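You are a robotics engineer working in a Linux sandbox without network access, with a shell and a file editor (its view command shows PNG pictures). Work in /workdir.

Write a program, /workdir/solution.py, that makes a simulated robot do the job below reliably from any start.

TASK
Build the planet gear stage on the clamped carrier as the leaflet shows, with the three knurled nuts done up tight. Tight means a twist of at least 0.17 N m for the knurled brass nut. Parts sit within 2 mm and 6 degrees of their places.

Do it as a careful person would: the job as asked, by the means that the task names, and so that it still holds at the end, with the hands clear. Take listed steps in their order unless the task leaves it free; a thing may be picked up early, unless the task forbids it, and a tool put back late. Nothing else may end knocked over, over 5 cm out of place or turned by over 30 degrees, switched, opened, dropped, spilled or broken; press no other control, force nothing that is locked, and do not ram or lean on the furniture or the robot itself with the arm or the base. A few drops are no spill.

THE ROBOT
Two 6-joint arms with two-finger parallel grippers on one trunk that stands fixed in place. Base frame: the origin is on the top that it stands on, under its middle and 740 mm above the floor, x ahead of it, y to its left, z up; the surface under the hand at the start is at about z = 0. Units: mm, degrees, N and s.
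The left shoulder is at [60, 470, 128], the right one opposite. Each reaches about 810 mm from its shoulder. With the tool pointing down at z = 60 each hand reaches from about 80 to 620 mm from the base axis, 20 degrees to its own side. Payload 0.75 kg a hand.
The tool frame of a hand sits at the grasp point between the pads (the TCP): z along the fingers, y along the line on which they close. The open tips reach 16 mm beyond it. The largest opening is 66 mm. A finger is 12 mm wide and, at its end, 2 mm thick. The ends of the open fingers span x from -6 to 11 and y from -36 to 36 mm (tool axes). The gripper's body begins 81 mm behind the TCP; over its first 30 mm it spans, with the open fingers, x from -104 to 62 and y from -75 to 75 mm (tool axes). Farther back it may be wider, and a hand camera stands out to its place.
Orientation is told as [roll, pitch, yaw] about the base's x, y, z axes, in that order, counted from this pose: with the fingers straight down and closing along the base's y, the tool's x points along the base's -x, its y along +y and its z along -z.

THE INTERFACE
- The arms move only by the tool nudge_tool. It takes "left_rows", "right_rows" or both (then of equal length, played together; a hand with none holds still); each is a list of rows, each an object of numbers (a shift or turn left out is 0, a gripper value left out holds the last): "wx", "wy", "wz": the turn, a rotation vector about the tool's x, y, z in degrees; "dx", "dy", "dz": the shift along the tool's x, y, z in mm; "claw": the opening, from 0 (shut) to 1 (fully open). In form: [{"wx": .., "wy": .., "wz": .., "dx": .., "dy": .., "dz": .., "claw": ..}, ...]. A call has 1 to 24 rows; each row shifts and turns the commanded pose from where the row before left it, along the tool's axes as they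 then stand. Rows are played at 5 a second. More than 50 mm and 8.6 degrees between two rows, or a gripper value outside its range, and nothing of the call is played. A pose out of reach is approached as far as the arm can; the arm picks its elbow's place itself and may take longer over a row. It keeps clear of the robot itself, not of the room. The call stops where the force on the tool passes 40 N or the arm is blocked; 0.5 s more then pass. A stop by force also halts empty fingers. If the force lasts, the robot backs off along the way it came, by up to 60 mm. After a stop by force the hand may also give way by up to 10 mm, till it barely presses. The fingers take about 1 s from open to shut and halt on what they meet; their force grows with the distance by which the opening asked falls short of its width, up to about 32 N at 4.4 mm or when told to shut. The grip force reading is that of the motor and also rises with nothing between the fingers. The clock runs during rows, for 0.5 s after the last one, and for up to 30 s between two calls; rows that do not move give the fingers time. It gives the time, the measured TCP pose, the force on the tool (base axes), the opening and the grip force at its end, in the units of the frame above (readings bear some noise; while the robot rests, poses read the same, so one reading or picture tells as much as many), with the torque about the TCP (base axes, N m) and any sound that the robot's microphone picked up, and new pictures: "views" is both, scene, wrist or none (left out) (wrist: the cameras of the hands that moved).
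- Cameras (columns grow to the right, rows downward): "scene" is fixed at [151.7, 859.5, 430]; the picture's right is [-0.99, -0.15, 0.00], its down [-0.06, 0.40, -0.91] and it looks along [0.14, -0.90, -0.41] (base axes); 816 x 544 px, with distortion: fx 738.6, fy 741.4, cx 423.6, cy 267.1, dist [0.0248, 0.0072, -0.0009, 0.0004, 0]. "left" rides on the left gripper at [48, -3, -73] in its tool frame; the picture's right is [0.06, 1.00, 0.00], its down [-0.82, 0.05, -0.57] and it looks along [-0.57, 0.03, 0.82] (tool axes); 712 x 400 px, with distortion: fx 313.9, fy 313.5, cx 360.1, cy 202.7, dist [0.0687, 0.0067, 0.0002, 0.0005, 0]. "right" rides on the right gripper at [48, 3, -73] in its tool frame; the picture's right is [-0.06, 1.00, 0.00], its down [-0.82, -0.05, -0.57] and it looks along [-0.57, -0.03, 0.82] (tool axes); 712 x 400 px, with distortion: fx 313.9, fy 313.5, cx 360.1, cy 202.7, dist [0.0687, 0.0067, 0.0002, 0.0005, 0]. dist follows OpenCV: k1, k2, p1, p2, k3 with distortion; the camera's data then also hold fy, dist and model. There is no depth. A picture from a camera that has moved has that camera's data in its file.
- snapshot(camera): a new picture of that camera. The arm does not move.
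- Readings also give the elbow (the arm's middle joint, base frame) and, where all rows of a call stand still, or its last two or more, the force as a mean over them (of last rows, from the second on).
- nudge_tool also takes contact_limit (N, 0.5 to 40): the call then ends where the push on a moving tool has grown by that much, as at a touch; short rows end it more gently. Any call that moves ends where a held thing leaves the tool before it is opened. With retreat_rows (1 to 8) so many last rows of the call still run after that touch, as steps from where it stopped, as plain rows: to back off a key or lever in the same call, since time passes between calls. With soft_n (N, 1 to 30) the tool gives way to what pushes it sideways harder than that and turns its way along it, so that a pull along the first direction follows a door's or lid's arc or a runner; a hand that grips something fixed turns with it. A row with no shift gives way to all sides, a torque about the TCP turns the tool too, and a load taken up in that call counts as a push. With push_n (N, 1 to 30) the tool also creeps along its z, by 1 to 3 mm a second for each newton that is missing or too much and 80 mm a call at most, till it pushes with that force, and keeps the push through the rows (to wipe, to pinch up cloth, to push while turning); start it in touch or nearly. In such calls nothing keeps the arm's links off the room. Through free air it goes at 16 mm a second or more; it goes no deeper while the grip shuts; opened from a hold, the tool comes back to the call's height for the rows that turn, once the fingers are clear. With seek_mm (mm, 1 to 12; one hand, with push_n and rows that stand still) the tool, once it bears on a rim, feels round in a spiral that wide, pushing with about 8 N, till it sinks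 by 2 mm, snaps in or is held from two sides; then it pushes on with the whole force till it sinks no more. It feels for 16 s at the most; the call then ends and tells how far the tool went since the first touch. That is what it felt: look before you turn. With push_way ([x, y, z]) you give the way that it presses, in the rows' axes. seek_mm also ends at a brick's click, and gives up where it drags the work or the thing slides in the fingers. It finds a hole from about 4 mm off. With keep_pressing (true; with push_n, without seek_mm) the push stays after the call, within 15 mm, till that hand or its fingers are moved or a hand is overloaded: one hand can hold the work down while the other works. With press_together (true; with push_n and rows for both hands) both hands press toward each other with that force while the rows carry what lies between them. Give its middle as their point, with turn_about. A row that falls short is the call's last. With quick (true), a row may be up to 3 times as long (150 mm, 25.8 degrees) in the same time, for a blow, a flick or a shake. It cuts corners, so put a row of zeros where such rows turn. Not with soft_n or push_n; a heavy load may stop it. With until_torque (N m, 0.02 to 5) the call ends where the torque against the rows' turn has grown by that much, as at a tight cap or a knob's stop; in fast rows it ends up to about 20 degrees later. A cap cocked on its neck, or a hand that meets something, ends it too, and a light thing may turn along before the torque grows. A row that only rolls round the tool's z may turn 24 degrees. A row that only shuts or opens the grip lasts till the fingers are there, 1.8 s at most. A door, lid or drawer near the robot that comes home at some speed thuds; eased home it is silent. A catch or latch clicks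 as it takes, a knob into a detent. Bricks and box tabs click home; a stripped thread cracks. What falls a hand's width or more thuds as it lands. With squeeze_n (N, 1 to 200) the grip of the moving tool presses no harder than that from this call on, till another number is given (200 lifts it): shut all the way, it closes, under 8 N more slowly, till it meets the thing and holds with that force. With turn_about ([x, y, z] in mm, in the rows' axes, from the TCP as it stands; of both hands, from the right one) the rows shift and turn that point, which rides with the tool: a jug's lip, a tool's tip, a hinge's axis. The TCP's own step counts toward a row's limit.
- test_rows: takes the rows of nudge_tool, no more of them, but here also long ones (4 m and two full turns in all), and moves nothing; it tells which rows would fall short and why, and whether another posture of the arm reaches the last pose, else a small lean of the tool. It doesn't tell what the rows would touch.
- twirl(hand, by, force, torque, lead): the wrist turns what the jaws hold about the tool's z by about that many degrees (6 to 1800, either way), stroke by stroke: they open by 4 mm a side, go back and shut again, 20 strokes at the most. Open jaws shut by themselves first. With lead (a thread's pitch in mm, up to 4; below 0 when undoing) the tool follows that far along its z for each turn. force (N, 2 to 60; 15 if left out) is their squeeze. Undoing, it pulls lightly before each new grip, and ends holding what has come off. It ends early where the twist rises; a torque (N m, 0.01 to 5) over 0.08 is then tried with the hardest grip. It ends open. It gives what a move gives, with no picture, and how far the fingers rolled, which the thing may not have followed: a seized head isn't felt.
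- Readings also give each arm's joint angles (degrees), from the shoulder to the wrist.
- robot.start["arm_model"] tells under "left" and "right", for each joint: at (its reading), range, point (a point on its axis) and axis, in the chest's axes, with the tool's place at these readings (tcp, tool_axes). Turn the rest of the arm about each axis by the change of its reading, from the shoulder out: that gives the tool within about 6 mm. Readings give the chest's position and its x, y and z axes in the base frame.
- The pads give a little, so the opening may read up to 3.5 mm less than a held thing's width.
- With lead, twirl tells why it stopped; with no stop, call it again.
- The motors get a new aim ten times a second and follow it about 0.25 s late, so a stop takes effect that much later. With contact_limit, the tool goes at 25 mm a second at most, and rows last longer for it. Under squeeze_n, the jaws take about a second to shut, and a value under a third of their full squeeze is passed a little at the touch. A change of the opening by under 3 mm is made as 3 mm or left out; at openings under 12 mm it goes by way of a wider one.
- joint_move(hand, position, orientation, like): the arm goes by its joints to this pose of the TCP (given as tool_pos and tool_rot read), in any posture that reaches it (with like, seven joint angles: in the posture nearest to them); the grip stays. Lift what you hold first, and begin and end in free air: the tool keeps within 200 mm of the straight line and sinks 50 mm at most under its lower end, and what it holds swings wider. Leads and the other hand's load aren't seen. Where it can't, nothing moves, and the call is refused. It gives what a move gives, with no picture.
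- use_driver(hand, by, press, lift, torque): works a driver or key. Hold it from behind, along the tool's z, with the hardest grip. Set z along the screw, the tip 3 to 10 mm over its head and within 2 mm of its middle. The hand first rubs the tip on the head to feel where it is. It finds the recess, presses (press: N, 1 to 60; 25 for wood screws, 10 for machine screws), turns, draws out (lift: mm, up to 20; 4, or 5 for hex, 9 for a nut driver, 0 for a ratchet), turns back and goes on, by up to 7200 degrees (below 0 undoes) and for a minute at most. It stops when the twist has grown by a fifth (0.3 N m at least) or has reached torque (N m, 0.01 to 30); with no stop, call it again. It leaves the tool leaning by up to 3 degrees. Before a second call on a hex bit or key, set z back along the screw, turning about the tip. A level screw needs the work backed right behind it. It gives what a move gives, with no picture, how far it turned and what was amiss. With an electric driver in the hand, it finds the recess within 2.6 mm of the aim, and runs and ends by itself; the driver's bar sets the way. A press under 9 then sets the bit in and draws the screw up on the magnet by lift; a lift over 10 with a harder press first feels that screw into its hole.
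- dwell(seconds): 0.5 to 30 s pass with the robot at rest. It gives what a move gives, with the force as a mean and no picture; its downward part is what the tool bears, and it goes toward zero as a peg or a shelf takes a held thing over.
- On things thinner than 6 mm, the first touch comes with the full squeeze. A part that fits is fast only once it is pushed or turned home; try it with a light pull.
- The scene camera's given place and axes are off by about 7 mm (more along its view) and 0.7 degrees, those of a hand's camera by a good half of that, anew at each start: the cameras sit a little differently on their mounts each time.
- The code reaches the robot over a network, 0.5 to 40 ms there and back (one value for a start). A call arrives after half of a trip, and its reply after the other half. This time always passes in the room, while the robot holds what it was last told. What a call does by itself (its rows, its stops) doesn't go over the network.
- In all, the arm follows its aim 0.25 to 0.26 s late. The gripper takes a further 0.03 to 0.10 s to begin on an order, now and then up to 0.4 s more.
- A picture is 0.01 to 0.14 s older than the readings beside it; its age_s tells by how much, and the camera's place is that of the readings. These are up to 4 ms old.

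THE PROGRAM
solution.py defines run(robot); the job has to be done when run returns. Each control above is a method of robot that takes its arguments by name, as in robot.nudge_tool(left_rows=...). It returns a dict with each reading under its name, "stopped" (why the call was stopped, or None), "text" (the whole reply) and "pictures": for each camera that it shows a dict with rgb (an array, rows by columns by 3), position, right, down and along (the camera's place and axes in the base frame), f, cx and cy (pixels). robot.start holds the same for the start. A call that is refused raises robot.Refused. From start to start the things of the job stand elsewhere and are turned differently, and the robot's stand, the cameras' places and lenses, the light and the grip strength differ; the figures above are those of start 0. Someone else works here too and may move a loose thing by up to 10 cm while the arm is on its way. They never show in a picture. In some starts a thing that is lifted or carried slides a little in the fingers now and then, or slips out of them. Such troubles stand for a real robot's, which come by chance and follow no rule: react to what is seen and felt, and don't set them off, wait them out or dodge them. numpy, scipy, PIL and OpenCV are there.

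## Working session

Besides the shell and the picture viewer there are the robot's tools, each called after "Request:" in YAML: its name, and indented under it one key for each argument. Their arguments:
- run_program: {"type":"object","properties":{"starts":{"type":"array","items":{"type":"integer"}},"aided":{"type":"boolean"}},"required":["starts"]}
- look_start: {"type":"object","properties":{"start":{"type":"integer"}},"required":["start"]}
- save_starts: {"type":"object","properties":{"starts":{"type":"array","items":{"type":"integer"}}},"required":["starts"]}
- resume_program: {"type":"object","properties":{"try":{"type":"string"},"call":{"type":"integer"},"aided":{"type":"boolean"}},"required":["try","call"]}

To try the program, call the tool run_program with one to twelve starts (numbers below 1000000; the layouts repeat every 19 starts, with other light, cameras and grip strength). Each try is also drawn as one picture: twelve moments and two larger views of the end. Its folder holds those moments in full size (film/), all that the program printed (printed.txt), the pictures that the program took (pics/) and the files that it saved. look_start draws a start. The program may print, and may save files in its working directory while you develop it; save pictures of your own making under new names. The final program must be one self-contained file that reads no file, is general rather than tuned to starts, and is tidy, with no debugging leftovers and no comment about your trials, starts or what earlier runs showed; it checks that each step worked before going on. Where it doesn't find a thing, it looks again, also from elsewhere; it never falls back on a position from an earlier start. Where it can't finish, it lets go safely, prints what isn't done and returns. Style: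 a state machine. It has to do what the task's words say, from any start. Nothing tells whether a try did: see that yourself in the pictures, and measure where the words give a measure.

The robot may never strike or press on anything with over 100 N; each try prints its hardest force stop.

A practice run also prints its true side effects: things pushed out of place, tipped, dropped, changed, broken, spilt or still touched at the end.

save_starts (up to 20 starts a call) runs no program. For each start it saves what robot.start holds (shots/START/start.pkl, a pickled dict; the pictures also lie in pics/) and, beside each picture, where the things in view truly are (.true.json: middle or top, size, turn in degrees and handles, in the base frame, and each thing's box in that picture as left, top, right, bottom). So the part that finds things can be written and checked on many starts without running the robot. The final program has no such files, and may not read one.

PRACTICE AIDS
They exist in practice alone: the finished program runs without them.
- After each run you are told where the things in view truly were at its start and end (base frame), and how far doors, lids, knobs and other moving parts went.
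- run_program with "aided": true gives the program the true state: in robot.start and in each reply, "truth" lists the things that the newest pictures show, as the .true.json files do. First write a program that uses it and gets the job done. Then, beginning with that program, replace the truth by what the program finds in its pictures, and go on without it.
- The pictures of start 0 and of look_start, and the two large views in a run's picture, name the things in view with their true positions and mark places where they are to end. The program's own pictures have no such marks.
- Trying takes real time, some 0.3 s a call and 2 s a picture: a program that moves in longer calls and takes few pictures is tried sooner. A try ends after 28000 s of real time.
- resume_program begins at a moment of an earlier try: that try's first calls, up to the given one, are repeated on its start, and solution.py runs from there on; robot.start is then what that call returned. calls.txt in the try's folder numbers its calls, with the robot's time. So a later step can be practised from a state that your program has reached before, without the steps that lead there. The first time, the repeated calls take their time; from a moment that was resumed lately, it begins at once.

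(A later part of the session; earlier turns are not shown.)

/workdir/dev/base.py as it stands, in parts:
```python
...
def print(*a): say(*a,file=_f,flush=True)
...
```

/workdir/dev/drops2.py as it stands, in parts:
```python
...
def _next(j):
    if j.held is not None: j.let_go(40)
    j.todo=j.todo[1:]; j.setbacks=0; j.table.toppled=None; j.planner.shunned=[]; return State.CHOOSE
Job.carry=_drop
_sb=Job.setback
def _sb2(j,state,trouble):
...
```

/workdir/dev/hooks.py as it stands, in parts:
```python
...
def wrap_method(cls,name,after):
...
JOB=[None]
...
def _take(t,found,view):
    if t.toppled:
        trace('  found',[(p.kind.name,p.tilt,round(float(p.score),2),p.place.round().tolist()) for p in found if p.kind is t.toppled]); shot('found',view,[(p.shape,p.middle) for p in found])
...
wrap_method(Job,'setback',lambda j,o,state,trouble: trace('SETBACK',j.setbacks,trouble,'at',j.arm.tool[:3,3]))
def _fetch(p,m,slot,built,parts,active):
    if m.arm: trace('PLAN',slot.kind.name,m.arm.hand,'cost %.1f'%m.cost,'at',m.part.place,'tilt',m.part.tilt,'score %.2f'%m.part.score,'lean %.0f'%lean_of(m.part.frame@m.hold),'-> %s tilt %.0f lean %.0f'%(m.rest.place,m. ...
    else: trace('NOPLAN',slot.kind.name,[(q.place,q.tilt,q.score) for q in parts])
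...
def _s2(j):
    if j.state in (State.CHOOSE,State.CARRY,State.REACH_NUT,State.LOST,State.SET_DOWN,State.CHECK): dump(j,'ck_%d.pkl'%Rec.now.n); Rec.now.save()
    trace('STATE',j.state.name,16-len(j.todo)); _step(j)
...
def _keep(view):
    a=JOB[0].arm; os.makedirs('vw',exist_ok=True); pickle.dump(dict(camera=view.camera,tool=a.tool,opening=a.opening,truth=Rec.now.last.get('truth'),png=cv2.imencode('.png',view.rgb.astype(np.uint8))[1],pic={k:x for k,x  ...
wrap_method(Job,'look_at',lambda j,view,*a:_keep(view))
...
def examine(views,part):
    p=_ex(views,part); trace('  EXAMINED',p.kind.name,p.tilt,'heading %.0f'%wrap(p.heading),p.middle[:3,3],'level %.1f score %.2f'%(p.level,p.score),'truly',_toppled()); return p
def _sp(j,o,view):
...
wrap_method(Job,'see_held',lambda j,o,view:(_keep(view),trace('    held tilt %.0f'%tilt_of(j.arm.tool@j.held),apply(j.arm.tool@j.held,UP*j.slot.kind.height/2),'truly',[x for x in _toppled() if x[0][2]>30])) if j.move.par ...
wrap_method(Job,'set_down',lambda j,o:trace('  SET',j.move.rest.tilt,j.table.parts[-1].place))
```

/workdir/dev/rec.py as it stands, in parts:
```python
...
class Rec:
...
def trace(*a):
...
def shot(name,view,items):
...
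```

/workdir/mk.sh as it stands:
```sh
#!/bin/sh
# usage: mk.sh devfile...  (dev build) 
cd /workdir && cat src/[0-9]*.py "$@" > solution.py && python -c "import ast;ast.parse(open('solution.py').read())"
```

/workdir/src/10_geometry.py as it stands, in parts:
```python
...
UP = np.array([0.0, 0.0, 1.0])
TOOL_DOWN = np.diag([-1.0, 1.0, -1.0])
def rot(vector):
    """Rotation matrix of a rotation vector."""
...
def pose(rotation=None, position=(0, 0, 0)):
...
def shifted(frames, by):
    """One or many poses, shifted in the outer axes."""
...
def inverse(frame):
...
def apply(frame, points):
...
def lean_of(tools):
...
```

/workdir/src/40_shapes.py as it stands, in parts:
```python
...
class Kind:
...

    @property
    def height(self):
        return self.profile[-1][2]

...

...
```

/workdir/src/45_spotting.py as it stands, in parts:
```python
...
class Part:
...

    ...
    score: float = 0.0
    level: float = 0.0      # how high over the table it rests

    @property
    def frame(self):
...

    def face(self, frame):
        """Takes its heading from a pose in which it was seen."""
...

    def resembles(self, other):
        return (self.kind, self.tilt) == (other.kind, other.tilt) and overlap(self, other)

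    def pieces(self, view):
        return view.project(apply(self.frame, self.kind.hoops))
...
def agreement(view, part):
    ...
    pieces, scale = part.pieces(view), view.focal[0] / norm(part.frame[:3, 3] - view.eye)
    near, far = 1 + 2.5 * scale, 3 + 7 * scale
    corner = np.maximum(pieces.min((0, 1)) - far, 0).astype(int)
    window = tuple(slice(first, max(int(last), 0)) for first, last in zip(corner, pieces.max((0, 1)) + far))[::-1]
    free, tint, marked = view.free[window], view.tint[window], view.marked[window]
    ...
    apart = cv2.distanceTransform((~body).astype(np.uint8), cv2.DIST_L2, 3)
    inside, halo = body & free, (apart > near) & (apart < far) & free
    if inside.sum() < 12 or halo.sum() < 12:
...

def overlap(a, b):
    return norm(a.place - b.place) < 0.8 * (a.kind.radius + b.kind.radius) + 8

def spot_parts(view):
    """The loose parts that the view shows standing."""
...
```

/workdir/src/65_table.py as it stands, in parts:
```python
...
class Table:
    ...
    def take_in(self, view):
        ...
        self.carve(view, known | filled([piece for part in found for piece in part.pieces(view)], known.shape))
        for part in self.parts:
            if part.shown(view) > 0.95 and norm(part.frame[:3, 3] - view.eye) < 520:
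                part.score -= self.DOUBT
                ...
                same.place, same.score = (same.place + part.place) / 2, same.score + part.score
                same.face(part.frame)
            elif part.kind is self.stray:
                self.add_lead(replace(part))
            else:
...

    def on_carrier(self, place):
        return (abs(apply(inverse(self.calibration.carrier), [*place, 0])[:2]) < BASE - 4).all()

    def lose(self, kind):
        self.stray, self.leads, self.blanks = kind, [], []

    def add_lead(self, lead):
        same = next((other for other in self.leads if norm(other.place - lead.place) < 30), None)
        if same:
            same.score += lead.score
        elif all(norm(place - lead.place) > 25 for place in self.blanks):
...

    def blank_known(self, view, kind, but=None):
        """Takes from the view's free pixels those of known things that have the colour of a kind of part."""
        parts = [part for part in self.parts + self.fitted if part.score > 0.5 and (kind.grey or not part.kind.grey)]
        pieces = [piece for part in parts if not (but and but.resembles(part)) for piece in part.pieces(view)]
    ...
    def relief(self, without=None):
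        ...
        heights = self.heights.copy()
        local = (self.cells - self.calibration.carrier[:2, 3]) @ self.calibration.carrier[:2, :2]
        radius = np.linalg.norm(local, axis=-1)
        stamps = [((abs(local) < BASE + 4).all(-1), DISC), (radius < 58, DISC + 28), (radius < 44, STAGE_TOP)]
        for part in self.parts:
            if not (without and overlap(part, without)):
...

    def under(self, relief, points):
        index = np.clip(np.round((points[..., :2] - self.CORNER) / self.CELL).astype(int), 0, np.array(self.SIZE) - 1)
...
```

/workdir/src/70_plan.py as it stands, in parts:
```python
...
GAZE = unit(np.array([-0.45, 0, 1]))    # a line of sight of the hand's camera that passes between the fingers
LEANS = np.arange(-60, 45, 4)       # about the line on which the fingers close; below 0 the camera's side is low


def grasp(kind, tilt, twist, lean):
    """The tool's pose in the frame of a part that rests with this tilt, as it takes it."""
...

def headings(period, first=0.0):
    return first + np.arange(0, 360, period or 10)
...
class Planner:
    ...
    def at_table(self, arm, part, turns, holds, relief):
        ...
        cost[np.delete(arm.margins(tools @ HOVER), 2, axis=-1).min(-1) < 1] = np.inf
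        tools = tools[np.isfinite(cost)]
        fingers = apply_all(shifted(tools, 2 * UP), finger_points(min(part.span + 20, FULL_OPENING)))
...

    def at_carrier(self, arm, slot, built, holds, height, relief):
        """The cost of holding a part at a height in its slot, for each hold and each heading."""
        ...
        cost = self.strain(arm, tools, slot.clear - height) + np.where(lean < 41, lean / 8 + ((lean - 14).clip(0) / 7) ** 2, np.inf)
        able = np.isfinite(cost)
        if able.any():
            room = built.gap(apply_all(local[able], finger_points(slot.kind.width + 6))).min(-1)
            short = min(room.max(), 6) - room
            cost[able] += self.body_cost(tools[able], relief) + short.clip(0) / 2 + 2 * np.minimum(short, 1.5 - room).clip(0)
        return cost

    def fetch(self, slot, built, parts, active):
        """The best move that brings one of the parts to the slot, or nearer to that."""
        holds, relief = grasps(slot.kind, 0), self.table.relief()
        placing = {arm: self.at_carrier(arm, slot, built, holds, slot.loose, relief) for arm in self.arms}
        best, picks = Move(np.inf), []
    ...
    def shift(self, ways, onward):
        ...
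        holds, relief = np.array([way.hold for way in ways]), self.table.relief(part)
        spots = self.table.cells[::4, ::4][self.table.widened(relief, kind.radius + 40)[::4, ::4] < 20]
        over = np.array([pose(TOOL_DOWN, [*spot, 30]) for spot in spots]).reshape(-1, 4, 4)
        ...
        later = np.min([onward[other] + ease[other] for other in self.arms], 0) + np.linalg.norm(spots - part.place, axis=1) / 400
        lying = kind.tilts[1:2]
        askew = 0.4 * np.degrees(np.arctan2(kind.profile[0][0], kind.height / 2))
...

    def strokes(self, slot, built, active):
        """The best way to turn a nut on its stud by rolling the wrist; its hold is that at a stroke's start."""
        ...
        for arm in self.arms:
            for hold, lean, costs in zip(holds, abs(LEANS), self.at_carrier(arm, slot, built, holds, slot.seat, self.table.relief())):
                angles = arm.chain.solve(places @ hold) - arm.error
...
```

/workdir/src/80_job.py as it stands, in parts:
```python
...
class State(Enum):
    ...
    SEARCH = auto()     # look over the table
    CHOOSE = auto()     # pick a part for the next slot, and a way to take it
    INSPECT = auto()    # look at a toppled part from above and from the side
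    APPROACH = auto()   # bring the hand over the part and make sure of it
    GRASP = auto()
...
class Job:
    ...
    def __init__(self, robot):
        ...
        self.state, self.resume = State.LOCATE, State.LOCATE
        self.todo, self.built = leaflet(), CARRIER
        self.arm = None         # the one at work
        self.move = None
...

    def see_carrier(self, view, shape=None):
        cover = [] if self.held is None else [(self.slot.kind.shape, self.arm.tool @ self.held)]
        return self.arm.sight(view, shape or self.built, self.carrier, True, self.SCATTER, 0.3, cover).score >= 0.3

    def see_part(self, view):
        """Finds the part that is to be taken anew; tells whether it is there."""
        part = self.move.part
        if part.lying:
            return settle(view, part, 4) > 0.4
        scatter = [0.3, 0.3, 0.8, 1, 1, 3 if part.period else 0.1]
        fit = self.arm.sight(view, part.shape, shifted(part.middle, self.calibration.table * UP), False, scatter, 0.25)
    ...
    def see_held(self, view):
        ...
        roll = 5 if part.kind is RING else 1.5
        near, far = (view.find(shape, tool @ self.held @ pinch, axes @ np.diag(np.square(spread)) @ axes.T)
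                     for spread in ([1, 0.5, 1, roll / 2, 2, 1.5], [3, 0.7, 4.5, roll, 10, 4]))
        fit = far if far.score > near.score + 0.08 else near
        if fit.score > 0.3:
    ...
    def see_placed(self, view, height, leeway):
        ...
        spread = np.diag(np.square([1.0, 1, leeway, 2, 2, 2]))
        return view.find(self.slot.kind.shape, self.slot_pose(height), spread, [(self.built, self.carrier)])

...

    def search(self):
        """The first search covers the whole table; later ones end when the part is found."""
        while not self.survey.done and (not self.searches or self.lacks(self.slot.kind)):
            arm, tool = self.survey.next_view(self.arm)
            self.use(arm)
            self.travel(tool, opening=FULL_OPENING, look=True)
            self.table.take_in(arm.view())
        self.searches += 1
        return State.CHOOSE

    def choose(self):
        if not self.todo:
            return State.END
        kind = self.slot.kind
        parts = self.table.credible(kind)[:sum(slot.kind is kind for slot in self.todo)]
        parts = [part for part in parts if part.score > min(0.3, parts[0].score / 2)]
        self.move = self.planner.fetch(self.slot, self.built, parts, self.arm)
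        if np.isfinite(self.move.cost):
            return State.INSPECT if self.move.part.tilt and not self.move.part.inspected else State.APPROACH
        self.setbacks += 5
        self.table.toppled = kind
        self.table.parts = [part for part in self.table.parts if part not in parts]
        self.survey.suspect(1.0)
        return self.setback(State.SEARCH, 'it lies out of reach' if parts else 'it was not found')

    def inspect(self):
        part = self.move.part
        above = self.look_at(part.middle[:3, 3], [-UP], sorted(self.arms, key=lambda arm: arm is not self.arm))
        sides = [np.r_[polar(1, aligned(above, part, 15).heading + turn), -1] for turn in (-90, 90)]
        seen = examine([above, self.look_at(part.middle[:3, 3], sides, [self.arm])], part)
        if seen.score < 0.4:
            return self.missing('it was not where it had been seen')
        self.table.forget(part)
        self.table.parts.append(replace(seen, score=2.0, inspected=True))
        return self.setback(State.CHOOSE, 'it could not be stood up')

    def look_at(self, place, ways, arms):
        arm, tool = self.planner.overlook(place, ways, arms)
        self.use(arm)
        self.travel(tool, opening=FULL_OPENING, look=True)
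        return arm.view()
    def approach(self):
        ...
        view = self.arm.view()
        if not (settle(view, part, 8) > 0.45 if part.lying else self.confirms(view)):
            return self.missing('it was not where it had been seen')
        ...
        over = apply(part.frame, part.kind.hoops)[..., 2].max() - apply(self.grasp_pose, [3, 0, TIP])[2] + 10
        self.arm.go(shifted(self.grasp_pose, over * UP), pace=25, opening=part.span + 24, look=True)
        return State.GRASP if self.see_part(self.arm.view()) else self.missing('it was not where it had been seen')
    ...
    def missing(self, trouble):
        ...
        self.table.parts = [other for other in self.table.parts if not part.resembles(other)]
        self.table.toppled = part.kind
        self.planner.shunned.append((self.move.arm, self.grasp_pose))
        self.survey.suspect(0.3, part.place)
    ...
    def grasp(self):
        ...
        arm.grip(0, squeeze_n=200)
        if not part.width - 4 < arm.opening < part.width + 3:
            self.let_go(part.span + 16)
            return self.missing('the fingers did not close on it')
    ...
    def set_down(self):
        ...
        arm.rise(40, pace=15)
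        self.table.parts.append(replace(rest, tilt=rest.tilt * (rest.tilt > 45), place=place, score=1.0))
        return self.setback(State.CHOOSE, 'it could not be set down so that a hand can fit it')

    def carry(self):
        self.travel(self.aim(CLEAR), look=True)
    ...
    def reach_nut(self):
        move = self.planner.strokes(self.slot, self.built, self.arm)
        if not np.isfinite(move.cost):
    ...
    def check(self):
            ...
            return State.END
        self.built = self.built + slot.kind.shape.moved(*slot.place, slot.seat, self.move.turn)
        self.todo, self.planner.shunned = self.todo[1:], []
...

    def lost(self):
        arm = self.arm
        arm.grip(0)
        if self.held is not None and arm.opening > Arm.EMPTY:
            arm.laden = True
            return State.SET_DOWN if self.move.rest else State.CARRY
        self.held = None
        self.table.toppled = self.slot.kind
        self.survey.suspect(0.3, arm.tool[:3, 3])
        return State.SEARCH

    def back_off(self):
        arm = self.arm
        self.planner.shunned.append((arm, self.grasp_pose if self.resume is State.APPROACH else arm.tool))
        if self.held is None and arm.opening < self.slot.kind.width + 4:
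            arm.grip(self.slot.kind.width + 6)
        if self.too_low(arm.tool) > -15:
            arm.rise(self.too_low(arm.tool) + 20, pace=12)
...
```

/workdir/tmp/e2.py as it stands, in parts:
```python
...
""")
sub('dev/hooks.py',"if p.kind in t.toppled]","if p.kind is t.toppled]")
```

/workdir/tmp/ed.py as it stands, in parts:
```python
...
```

```bash
cd /workdir && python - <<'E'
import sys; sys.path.insert(0,'tmp')
from ed import *
# ---- Part
sub(S,"    level: float = 0.0      # how high over the table it rests\n","    level: float = 0.0      # how high over the table it rests\n    sure: bool = False      # it is known to be a thing of its own, however near to others\n")
between(S,'''    @property
    def span(self):''','''    @property
    def period(self):''','')
sub(S,'''    def face(self, frame):''','''    def span(self, hold):
        """How wide the fingers must open to pass it."""
        return np.ptp(apply(inverse(hold), self.kind.hoops)[..., 1]) if self.tilt else self.kind.width

    def opening(self, hold):
        return min(self.span(hold) + (16 if self.tilt else 24), FULL_OPENING)

    def face(self, frame):''')
between(S,'''    def resembles(self, other):''','''    def pieces(self''','''    def resembles(self, other):
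        return (self.kind, self.tilt) == (other.kind, other.tilt) and near(self, other)

''')
between(S,'def overlap(a, b):','def spot_parts','''def near(a, b):
    return norm(a.place - b.place) < 0.8 * (a.kind.radius + b.kind.radius) + 8


def overlap(a, b):
    """Whether two parts are taken for sightings of one thing."""
    return a.resembles(b) if a.sure and b.sure else near(a, b)


''')
sub(S,"    near, far = 1 + 2.5 * scale, 3 + 7 * scale\n    corner = np.maximum(pieces.min((0, 1)) - far, 0).astype(int)\n    window = tuple(slice(first, max(int(last), 0)) for first, last in zip(corner, pieces.max((0, 1)) + far))[::-1]",
"    inner, outer = 1 + 2.5 * scale, 3 + 7 * scale\n    corner = np.maximum(pieces.min((0, 1)) - outer, 0).astype(int)\n    window = tuple(slice(first, max(int(last), 0)) for first, last in zip(corner, pieces.max((0, 1)) + outer))[::-1]")
sub(S,"(apart > near) & (apart < far) & free","(apart > inner) & (apart < outer) & free")
sub(J,"        near, far = (view.find(shape, tool @ self.held @ pinch, axes @ np.diag(np.square(spread)) @ axes.T)\n                     for spread","        kept, slid = (view.find(shape, tool @ self.held @ pinch, axes @ np.diag(np.square(spread)) @ axes.T)\n                      for spread")
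sub(J,"fit = far if far.score > near.score + 0.08 else near","fit = slid if slid.score > kept.score + 0.08 else kept")
# ---- Table
sub(T,"""            if part.shown(view) > 0.95 and norm(part.frame[:3, 3] - view.eye) < 520:""","""            if not (part.tilt or part.level) and part.shown(view) > 0.95 and norm(part.frame[:3, 3] - view.eye) < 520:""")
sub(T,"""                same.face(part.frame)
            elif part.kind is self.stray:""","""                same.face(part.frame)
                part.sure = same.sure
            elif part.kind is self.stray and len(part.kind.tilts) > 1:""")
between(T,"    def lose(self, kind):","    def add_lead",'''    def lose(self, kind):
        """Begins the hunt for a stray part of a kind; with None, ends it."""
        self.stray, self.leads, self.blanks = kind, [], []
        for part in [part for kind in KINDS for part in self.credible(kind)] if kind else ():
            part.sure = part.sure or part.score > 0.5

''')
sub(T,"if part.score > 0.5 and (kind.grey or not part.kind.grey)]","if part.sure and (kind.grey or not part.kind.grey)]")
between(T,"        local = (self.cells - self.calibration.carrier[:2, 3])","        for part in self.parts:\n            if not (without",'''        local = (self.cells - self.calibration.carrier[:2, 3]) @ self.calibration.carrier[:2, :2]
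        stamps = [((abs(local) < BASE + 4).all(-1), BASE_TOP)]
        stamps += [(np.linalg.norm(local - (x, y), axis=-1) < radius + 5, top) for x, y, _, radius, _, top in self.built.tubes]
''')
sub(T,'''    def under(self, relief, points):''','''    def gap(self, points, without):
        """How near each point comes to the carrier, to a part that is sure to stand there, or to another thing's core."""
        local = apply(inverse(self.calibration.carrier), shifted_points(points, self.calibration.table))
        base = (np.concatenate([abs(local[..., :2]), local[..., 2:]], -1) - (*BASE, BASE_TOP)).max(-1)
        parts = Shape(tubes=[(*part.place, part.kind.bore, *cylinder) for part in self.parts
                             for cylinder in part.kind.profile if part.sure and not overlap(part, without)])
        core = self.under(cv2.erode(self.heights, np.ones((3, 3))), points) > np.maximum(points[..., 2], 0)
        return np.min([base, self.built.gap(local), parts.gap(points), np.where(core, 1.0, np.inf)], 0)

    def under(self, relief, points):'''.replace("shifted_points(points, self.calibration.table)","points + self.calibration.table * UP"))
# ---- Planner
between(P,"def grasp(kind, tilt, twist, lean):","def headings",'''def grasp(kind, tilt, twist, lean, aside=0.0):
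    """The tool's pose in the frame of a part that rests with this tilt, as it takes it.

    A lying part is taken by its sides near its top end or, with the tool twisted by a right angle, by its ends.
    """
    rest = kind.rest(tilt)
    if tilt % 180:
        point = apply(rest, [0, aside, kind.height / 2 if twist % 180 else kind.height - kind.hold / 2])
        point[2] = max(point[2] - 7, 1.0)
    elif tilt:
        point = UP * max(kind.height - max(kind.profile)[1] - kind.hold, 4)
    else:
        point = np.array([0, RING_WALL * (kind is RING), kind.height - kind.hold])
    turn = rot([0, 0, twist]) @ TOOL_DOWN @ rot([0, lean, 0])
    lowest = 0.0 if kind is NUT and not lean else 3 - 4.5 * np.clip(lean / 30, -1, 1)
    return inverse(rest) @ pose(turn, point - turn @ [lowest, 0, TIP])


def grasps(kind, tilt):
    twists = range(0, 120, 20) if kind.period else (0, 180) if tilt or kind is RING else (0,)
    holds = [grasp(kind, tilt, twist, lean) for twist in twists for lean in LEANS]
    if tilt % 180:
        holds += [grasp(kind, tilt, twist, lean, aside) for twist in (-90, 90) for lean in (-24, -12, 0, 12, 24) for aside in (-3.5, 3.5)]
    return np.array(holds)


''')
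between(P,"        tools = tools[np.isfinite(cost)]","    def at_carrier",'''        able = np.isfinite(cost)
        fingers = np.array([finger_points(part.opening(hold)) for hold in holds])[np.nonzero(able)[0]]
        fingers = apply_all(shifted(tools[able], 2 * UP), fingers)
        clash = np.clip(3 - self.table.gap(fingers[:, LOW_FINGER], part).min(-1), 0, 5)
        cost[able] += self.body_cost(tools[able], relief) + self.table.crowding(relief, fingers) + 5 * clash
        return cost

''')
sub(P,"LEANS = np","LOW_FINGER = finger_points(0)[:, 2] > TIP - 20\nLEANS = np")
sub(P,"def at_carrier(self, arm, slot, built, holds,","def at_carrier(self, arm, slot, holds,")
sub(P,"room = built.gap(","room = self.table.built.gap(")
sub(P,"def fetch(self, slot, built, parts, active):","def fetch(self, slot, parts, active):")
sub(P,"self.at_carrier(arm, slot, built, holds, slot.loose","self.at_carrier(arm, slot, holds, slot.loose")
sub(P,"def strokes(self, slot, built, active):","def strokes(self, slot, active):")
sub(P,"self.at_carrier(arm, slot, built, holds, slot.seat","self.at_carrier(arm, slot, holds, slot.seat")
sub(P,"kind.radius + 40)[::4, ::4] < 20]","kind.radius + 40)[::4, ::4] < 5]")
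sub(P,"lying = kind.tilts[1:2]","lying = [tilt for tilt in kind.tilts if tilt % 180]")
# ---- Job
sub(J,"    INSPECT = auto()    # look at a toppled part from above and from the side\n","")
sub(J,"    CHOOSE = auto() ","    INSPECT = auto()    # look from above and from the side at what may be a stray part\n    CHOOSE = auto() ")
sub(J,"        self.todo, self.built = leaflet(), CARRIER\n","        self.todo = leaflet()\n")
sub(J,"""    def see_carrier(self, view, shape=None):""","""    def see_carrier(self, view):""")
sub(J,"shape or self.built,","self.table.built,")
sub(J,"[(self.built, self.carrier)]","[(self.table.built, self.carrier)]")
sub(J,"            return settle(view, part, 4) > 0.4\n","            return settle(self.table.blank_known(view, part.kind, part), part, 4) > 0.4\n")
between(J,"    def search(self):","    def look_at",'''    def search(self):
        """The first search covers the whole table; later ones end when the part, or a lead to it, is found."""
        table, kind = self.table, self.slot.kind
        while not self.survey.done and (not self.searches or self.lacks(kind) and not table.leads):
            arm, tool = self.survey.next_view(self.arm)
            self.use(arm)
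            self.travel(tool, opening=FULL_OPENING, look=True)
            table.take_in(arm.view())
        self.searches += 1
        return State.INSPECT if self.lacks(kind) and table.leads else State.CHOOSE

    def inspect(self):
        table = self.table
        lead = table.next_lead()
        above = self.look_at(lead, [-UP], sorted(self.arms, key=lambda arm: arm is not self.arm))
        table.take_in(above)
        lead = table.next_lead(lead)
        heading = aligned(above, replace(lead, tilt=90), 15).heading
        beside = self.look_at(lead, [np.r_[polar(1, heading + turn), -1] for turn in (-90, 90)], [self.arm])
        part = examine([table.blank_known(view, lead.kind) for view in (above, beside)], lead)
        if part.score < 0.57:
            table.blanks.append(lead.place)
            return State.SEARCH
        part = replace(part, score=2.0, sure=True)
        table.forget(part)
        table.parts.append(part)
        return State.CHOOSE

    def choose(self):
        if not self.todo:
            return State.END
        kind = self.slot.kind
        parts = self.table.credible(kind)[:sum(slot.kind is kind for slot in self.todo)]
        parts = [part for part in parts if part.score > min(0.3, parts[0].score / 2)]
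        parts = [part for part in parts if part.tilt or part.level] or parts
        self.move = self.planner.fetch(self.slot, parts, self.arm)
        if np.isfinite(self.move.cost):
            self.table.lose(None)
            return State.APPROACH
        self.setbacks += 5
        self.table.parts = [part for part in self.table.parts if part not in parts]
        self.table.lose(kind)
        self.survey.suspect(1.0)
        return self.setback(State.SEARCH, 'it lies out of reach' if parts else 'it was not found')

''')
sub(J,"""    def look_at(self, place, ways, arms):
        arm, tool = self.planner.overlook(place, ways, arms)""","""    def look_at(self, lead, ways, arms):
        arm, tool = self.planner.overlook(lead.middle[:3, 3], ways, arms)""")
sub(J,"if not (settle(view, part, 8) > 0.45 if part.lying else self.confirms(view)):","if not self.confirms(view):")
sub(J,"opening=part.span + 24, look=True)","opening=part.opening(move.hold), look=True)")
sub(J,"""        part = self.move.part
        seen = [other""","""        part = self.move.part
        if part.tilt or part.level:
            return settle(self.table.blank_known(view, part.kind, part), part, 8) > 0.42
        seen = [other""")
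sub(J,"        self.table.toppled = part.kind\n","        self.table.lose(part.kind)\n")
sub(J,"""        if not part.width - 4 < arm.opening < part.width + 3:
            self.let_go(part.span + 16)""","""        if not min(part.kind.width, part.span(hold)) - 4 < arm.opening < part.span(hold) + 3:
            self.let_go(part.opening(hold))""")
between(J,"        self.table.parts.append(replace(rest, tilt=rest.tilt * (rest.tilt > 45)","    def carry",'''        if not self.move.part.tilt:
            self.table.parts.append(replace(rest, place=place, score=1.0))
            return self.setback(State.CHOOSE, 'it could not be set down so that a hand can fit it')
        self.table.lose(rest.kind)
        self.table.add_lead(Part(rest.kind, 0, place, score=1.0))
        self.survey.suspect(0.3, place)
        return self.setback(State.INSPECT, 'it could not be stood up')

''')
sub(J,"self.planner.strokes(self.slot, self.built, self.arm)","self.planner.strokes(self.slot, self.arm)")
between(J,"        self.built = self.built + slot.kind","        return State.CHOOSE\n\n    def look_from",'''        self.table.fit(slot, self.move.turn)
        self.todo, self.planner.shunned = self.todo[1:], []
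        self.setbacks, self.presses, self.turned, self.stalls, self.trouble = 0, 0, 0.0, [], None
''')
between(J,"    def lost(self):","    def back_off",'''    def lost(self):
        """A part that left the fingers over its slot may have fallen into it."""
        arm, kind = self.arm, self.slot.kind
        if self.held is not None:
            arm.grip(0)
            if arm.opening > Arm.EMPTY:
                arm.laden = True
                return State.SET_DOWN if self.move.rest else State.CARRY
            over_slot = not self.move.rest and self.offset < 10
            self.let_go(kind.width + 6)
            if over_slot:
                return State.CHECK
        self.table.lose(kind)
        self.survey.suspect(0.3, arm.tool[:3, 3])
        return State.SEARCH

''')
sub(T,'''    def on_carrier(self, place):''','''    def fit(self, slot, turn):
        """Takes note of a part that sits in its slot."""
        self.built = self.built + slot.kind.shape.moved(*slot.place, slot.seat, turn)
        place = slot.frame(self.calibration.carrier, 0)[:2, 3]
        self.fitted.append(Part(slot.kind, 0, place, level=slot.seat, sure=True))

    def on_carrier(self, place):''')
sub(T,'''    def blank_known(self''','''    def next_lead(self, last=None):
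        """Takes the weightiest lead off the list; after a closer look at one, the weightiest near it, if there is any."""
        leads = [lead for lead in self.leads if not last or norm(lead.place - last.place) < 50]
        lead = max(leads, key=SCORE, default=last)
        self.leads = [other for other in self.leads if other is not lead]
        return lead

    def blank_known(self''')
E
grep -n "toppled\|inspected\|self.built\|\.span\b\|part.width" src/*.py
```

```text
src/45_spotting.py:42:        return min(self.span(hold) + (16 if self.tilt else 24), FULL_OPENING)
src/65_table.py:13:        self.built = CARRIER        # with what has been fitted to it
src/65_table.py:48:        self.built = self.built + slot.kind.shape.moved(*slot.place, slot.seat, turn)
src/65_table.py:103:        for x, y, inner, outer, _, top in self.built.tubes[self.built.tubes[:, 3] > 11]:
src/65_table.py:132:        stamps += [(np.linalg.norm(local - (x, y), axis=-1) < radius + 5, top) for x, y, _, radius, _, top in self.built.tubes]
src/65_table.py:149:        return np.min([base, self.built.gap(local), parts.gap(points), np.where(core, 1.0, np.inf)], 0)
src/80_job.py:320:        if not min(part.kind.width, part.span(hold)) - 4 < arm.opening < part.span(hold) + 3:
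src/80_job.py:474:        free = 0 if self.stalls else np.clip((self.seen_height - self.slot.seat - 0.3) * 360 / PITCH, 0, self.move.span)
src/80_job.py:477:        place, left = arm.tool[:2, 3], self.move.span - free
src/80_job.py:487:        self.turned += self.move.span if max(twists) < self.SNUG else 60
```

```bash
cd /workdir && python - <<'E'
import re
s=open('dev/hooks.py').read()
s=s.replace('t.toppled','t.stray').replace('j.built','j.table.built').replace('def _fetch(p,m,slot,built,parts,active)','def _fetch(p,m,slot,parts,active)')
s=s.replace("part=(lambda p:(p.kind.name,p.tilt,p.place,p.heading,p.level))(JOB[0].move.part))","part=(lambda p:p and (p.kind.name,p.tilt,p.place,p.heading,p.level))(getattr(JOB[0].move,'part',None)))")
s=s.replace("trace('  found',[(p.kind.name,p.tilt,round(float(p.score),2),p.place.round().tolist()) for p in found if p.kind is t.stray]); shot('found',view,[(p.shape,p.middle) for p in found])","trace('  leads',[(round(float(p.score),2),p.place.round().tolist(),float(p.level)) for p in t.leads])")
s=s.replace("wrap_method(Job,'set_down',lambda j,o:trace('  SET',j.move.rest.tilt,j.table.parts[-1].place))","wrap_method(Job,'set_down',lambda j,o:trace('  SET',j.move.rest.tilt,j.move.rest.place))")
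s=s.replace("'lean %.0f'%lean_of(m.part.frame@m.hold),","'lean %.0f'%lean_of(m.part.frame@m.hold),'span %.0f'%m.part.span(m.hold),")
s=s.replace("(State.CHOOSE,State.CARRY,","(State.CHOOSE,State.INSPECT,State.CARRY,")
s=s.replace("trace('  EXAMINED',p.kind.name,","shot('exa',views[0],[(p.shape,p.middle)]); os.rename('ov/%04d_exa.jpg'%Rec.now.n,'ov/%04d_top.jpg'%Rec.now.n); shot('side',views[1],[(p.shape,p.middle)]); trace('  EXAMINED',p.kind.name,")
open('dev/hooks.py','w').write(s)
open('dev/drops2.py','w').write('''
ORDER=(0,3,13,10,6,12,9,11)
CYCLES={'pin':2,'bush':2,'planet':1,'sun':2,'bearing':1,'nut':2,'ring':1,'plate':1}
def prepare(job):
    if len(job.todo)==16: job.todo=[job.todo[i] for i in ORDER]; job.dropped={}; job.hidden=[]; job.drop_at=None
    global RNG; RNG=np.random.default_rng(int(abs(job.arms[0].angles).sum()*100))
_cred=Table.credible
Table.credible=lambda t,kind:[p for p in _cred(t,kind) if not any(k is kind and not p.tilt and norm(p.place-x)<15 for k,x in JOB[0].hidden) or t.__dict__.get('losing')]
_lose=Table.lose
def _l2(t,kind): t.losing=True; _lose(t,kind); t.losing=False
Table.lose=_l2
_grip=Arm.grip
def _g2(a,opening,**k):
    _grip(a,opening,**k); j=JOB[0]; kind=j.slot.kind
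    j.drop_at=None
    if j.state is State.GRASP and opening==0 and not j.move.part.tilt and not j.move.part.level and j.dropped.get(kind.name,0)<CYCLES[kind.name]:
        j.drop_at=Rec.now.t+RNG.uniform(1.5,6)
Arm.grip=_g2
_nu=Arm.nudge
def _n2(a,rows,look=False,**k):
    j=JOB[0]
    if j and j.drop_at and a.laden:
        i=max(int((j.drop_at-Rec.now.t)/.2),0)
        if i<len(rows):
            kind=j.slot.kind; j.drop_at=None
            if kind.name not in j.dropped: j.hidden+=[(kind,p.place.copy()) for p in j.table.credible(kind) if p.score>.3 and not p.tilt]
            j.dropped[kind.name]=j.dropped.get(kind.name,0)+1; j.setbacks=0; j.planner.shunned=[]
            rows=[dict(r) for r in rows[:i+3]]; rows[i]['claw']=float(min((a.opening+9)/66,1)); a.laden=False
            _nu(a,rows); a.resync(); trace('DROPPED',kind.name,a.tool[:3,3]); raise Slipped()
    return _nu(a,rows,look,**k)
Arm.nudge=_n2
_carry=Job.carry
def _c2(j):
    if j.drop_at: return _carry(j)
    trace('RECOVERED ALL',j.slot.kind.name)
    if j.plan_rest(): j.set_down()
    return _next(j)
Job.carry=_c2
def _ins(j):
    j.drop_at=None; j.arm.rise(30); trace('NO DROP'); return _c2(j)
Job.insert=_ins
def _next(j):
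    if j.held is not None: j.let_go(40)
    j.todo=j.todo[1:]; j.setbacks=0; j.table.lose(None); j.planner.shunned=[]; j.drop_at=None; return State.CHOOSE
_sb=Job.setback
def _sb2(j,state,trouble):
    o=_sb(j,state,trouble)
    if j.setbacks>13: trace('GAVE UP',j.slot.kind.name); return _next(j)
    return o
Job.setback=_sb2
''')
E
cat > tmp/t14.py <<'E'
from t10 import *
import time
for run,n in (('019_start123',50),('019_start121',165),('019_start117',195),('019_start114',260)):
    j=ck(run,n); t=j.table; t.built=CARRIER; t.fitted=[]; t.stray=None
    for p in t.parts: p.sure=False
    t.lose(j.slot.kind)
    parts=[p for p in t.parts if p.kind is j.slot.kind and p.tilt][:1]
    t0=time.time(); m=j.planner.fetch(j.slot,parts,j.arm)
    print(run,[(p.kind.name,p.tilt,p.place) for p in parts],m.cost,m.rest and (m.rest.tilt,m.rest.place),m.arm and m.part.span(m.hold),time.time()-t0,(t.widened(t.relief(),50)<5).sum(),(t.widened(t.relief(),50)<20).sum())
E
cd tmp && python t14.py
```

```text
019_start123 [('pin', 90, array([411.37,  74.79]))] 14.402433964322615 (np.float64(5.752557836436242), array([280., 208.])) 10.000000000000004 2.3946220874786377 4777 6429
019_start121 [('bush', 101, array([156.46, 301.05]))] 7.6310536631797 (np.float64(19.570363081473594), array([248., 304.])) 21.8 1.5085978507995605 4800 6256
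019_start117 [('nut', 90, array([ 205.27, -246.22]))] 17.5299076512927 (90, array([ 216., -240.])) 22.0 2.1524317264556885 5277 6860
019_start114 [] inf None None 0.05433249473571777 5872 7920
```

```bash
cd /workdir && ./mk.sh dev/rec.py dev/hooks.py dev/drops2.py
```

```text
(no output)
```

Request:
run_program:
  starts: [116,119]
  aided: true

```text
start 116: the program ran to its end; ended at 2369 s after 859 calls; force stops 3, the hardest at 40 N; side effects: none; picture: runs/020_start116/film.png
truly, at the start (base frame, mm): planet pin middle [165.0, -21.0, 20.0], turned 149.0 degrees; flanged bronze bush middle [-41.0, 176.0, 10.0], turned -106.0 degrees; planet gear middle [330.0, -45.0, 8.0], turned 22.0 degrees; planet pin middle [248.0, 136.0, 20.0], turned -141.0 degrees; flanged bronze bush middle [97.0, 5.0, 10.0], turned 170.0 degrees; planet gear middle [371.0, 105.0, 8.0], turned -149.0 degrees; planet pin middle [398.0, 242.0, 20.0], turned 141.0 degrees; flanged bronze bush middle [134.0, 246.0, 10.0], turned -23.0 degrees; planet gear middle [46.0, 140.0, 8.0], turned 93.0 degrees; toothed ring gear middle [78.0, -265.0, 9.0], turned -42.0 degrees; sun gear shaft middle [238.0, -336.0, 27.0], turned 75.0 degrees; carrier top plate middle [457.0, -315.0, 9.0], turned 145.0 degrees; sun shaft bearing middle [392.0, -76.0, 4.0], turned 46.0 degrees; knurled brass nut middle [275.0, -167.0, 11.0], turned -97.0 degrees; knurled brass nut middle [348.0, -171.0, 11.0], turned -21.0 degrees; knurled brass nut middle [260.0, -212.0, 11.0], turned -38.0 degrees
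truly, at the end (base frame, mm): planet pin middle [165.0, -21.0, 20.0], turned 149.0 degrees; flanged bronze bush middle [-41.0, 176.0, 10.0], turned -106.0 degrees; planet gear middle [262.0, -23.0, 32.0], turned 126.0 degrees; flanged bronze bush middle [374.0, -371.0, 10.0], turned -139.0 degrees; planet gear middle [371.0, 105.0, 8.0], turned -149.0 degrees; planet pin middle [398.0, 242.0, 20.0], turned 141.0 degrees; flanged bronze bush middle [134.0, 246.0, 10.0], turned -23.0 degrees; planet gear middle [46.0, 140.0, 8.0], turned 93.0 degrees; toothed ring gear middle [237.0, -26.0, 33.0], turned -153.0 degrees; sun gear shaft middle [342.0, -179.0, 27.0], turned -126.0 degrees; carrier top plate middle [258.0, -169.0, 27.0], turned -133.0 degrees; sun shaft bearing middle [232.0, -24.0, 28.0], turned -121.0 degrees; knurled brass nut middle [275.0, -167.0, 11.0], turned -97.0 degrees; knurled brass nut middle [249.0, 0.0, 63.0], turned 20.0 degrees; knurled brass nut middle [257.0, -225.0, 11.0], turned -25.0 degrees; safety goggles middle [592.0, 424.0, 37.0], turned -102.0 degrees
The stage is built and the three nuts are tight.
1861 2369

start 119: the program ran to its end; ended at 1611 s after 551 calls; force stops 9, the hardest at 58 N; side effects: none; picture: runs/020_start119/film.png
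truly, at the start (base frame, mm): planet pin middle [288.0, 432.0, 20.0], turned -39.0 degrees; flanged bronze bush middle [370.0, -165.0, 10.0], turned 118.0 degrees; planet gear middle [202.0, 161.0, 8.0], turned -102.0 degrees; planet pin middle [414.0, 156.0, 20.0], turned 6.0 degrees; flanged bronze bush middle [428.0, -22.0, 10.0], turned 137.0 degrees; planet gear middle [410.0, 65.0, 8.0], turned 88.0 degrees; planet pin middle [283.0, 288.0, 20.0], turned 25.0 degrees; planet gear middle [207.0, 305.0, 8.0], turned -48.0 degrees; toothed ring gear middle [278.0, -161.0, 9.0], turned -10.0 degrees; carrier top plate middle [290.0, -323.0, 9.0], turned 11.0 degrees; sun shaft bearing middle [126.0, -311.0, 4.0], turned 83.0 degrees; knurled brass nut middle [119.0, -197.0, 11.0], turned 113.0 degrees; knurled brass nut middle [141.0, -129.0, 11.0], turned 62.0 degrees; knurled brass nut middle [71.0, -312.0, 11.0], turned -126.0 degrees; leaflet middle [589.0, 54.0, 133.0], turned -85.0 degrees
truly, at the end (base frame, mm): planet pin middle [288.0, 432.0, 20.0], turned -39.0 degrees; flanged bronze bush middle [313.0, 25.0, 34.0], turned -150.0 degrees; planet gear middle [202.0, 161.0, 8.0], turned -102.0 degrees; planet pin middle [252.0, 238.0, 20.0], turned 166.0 degrees; flanged bronze bush middle [428.0, -22.0, 10.0], turned 137.0 degrees; planet gear middle [440.0, 78.0, 8.0], turned -3.0 degrees; planet pin middle [283.0, 288.0, 20.0], turned 25.0 degrees; planet gear middle [207.0, 305.0, 8.0], turned -48.0 degrees; toothed ring gear middle [467.0, -339.0, 9.0], turned -26.0 degrees; sun gear shaft middle [290.0, -26.0, 36.0], turned 169.0 degrees; carrier top plate middle [282.0, 33.0, 69.0], turned 47.0 degrees; sun shaft bearing middle [405.0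, -115.0, 4.0], turned -53.0 degrees; knurled brass nut middle [119.0, -197.0, 11.0], turned 113.0 degrees; knurled brass nut middle [191.0, -197.0, 11.0], turned 49.0 degrees; knurled brass nut middle [287.0, 201.0, 12.0], turned 177.0 degrees; safety goggles middle [605.0, 475.0, 37.0], turned -105.0 degrees
The stage is built and the three nuts are tight.
1281 1611
```

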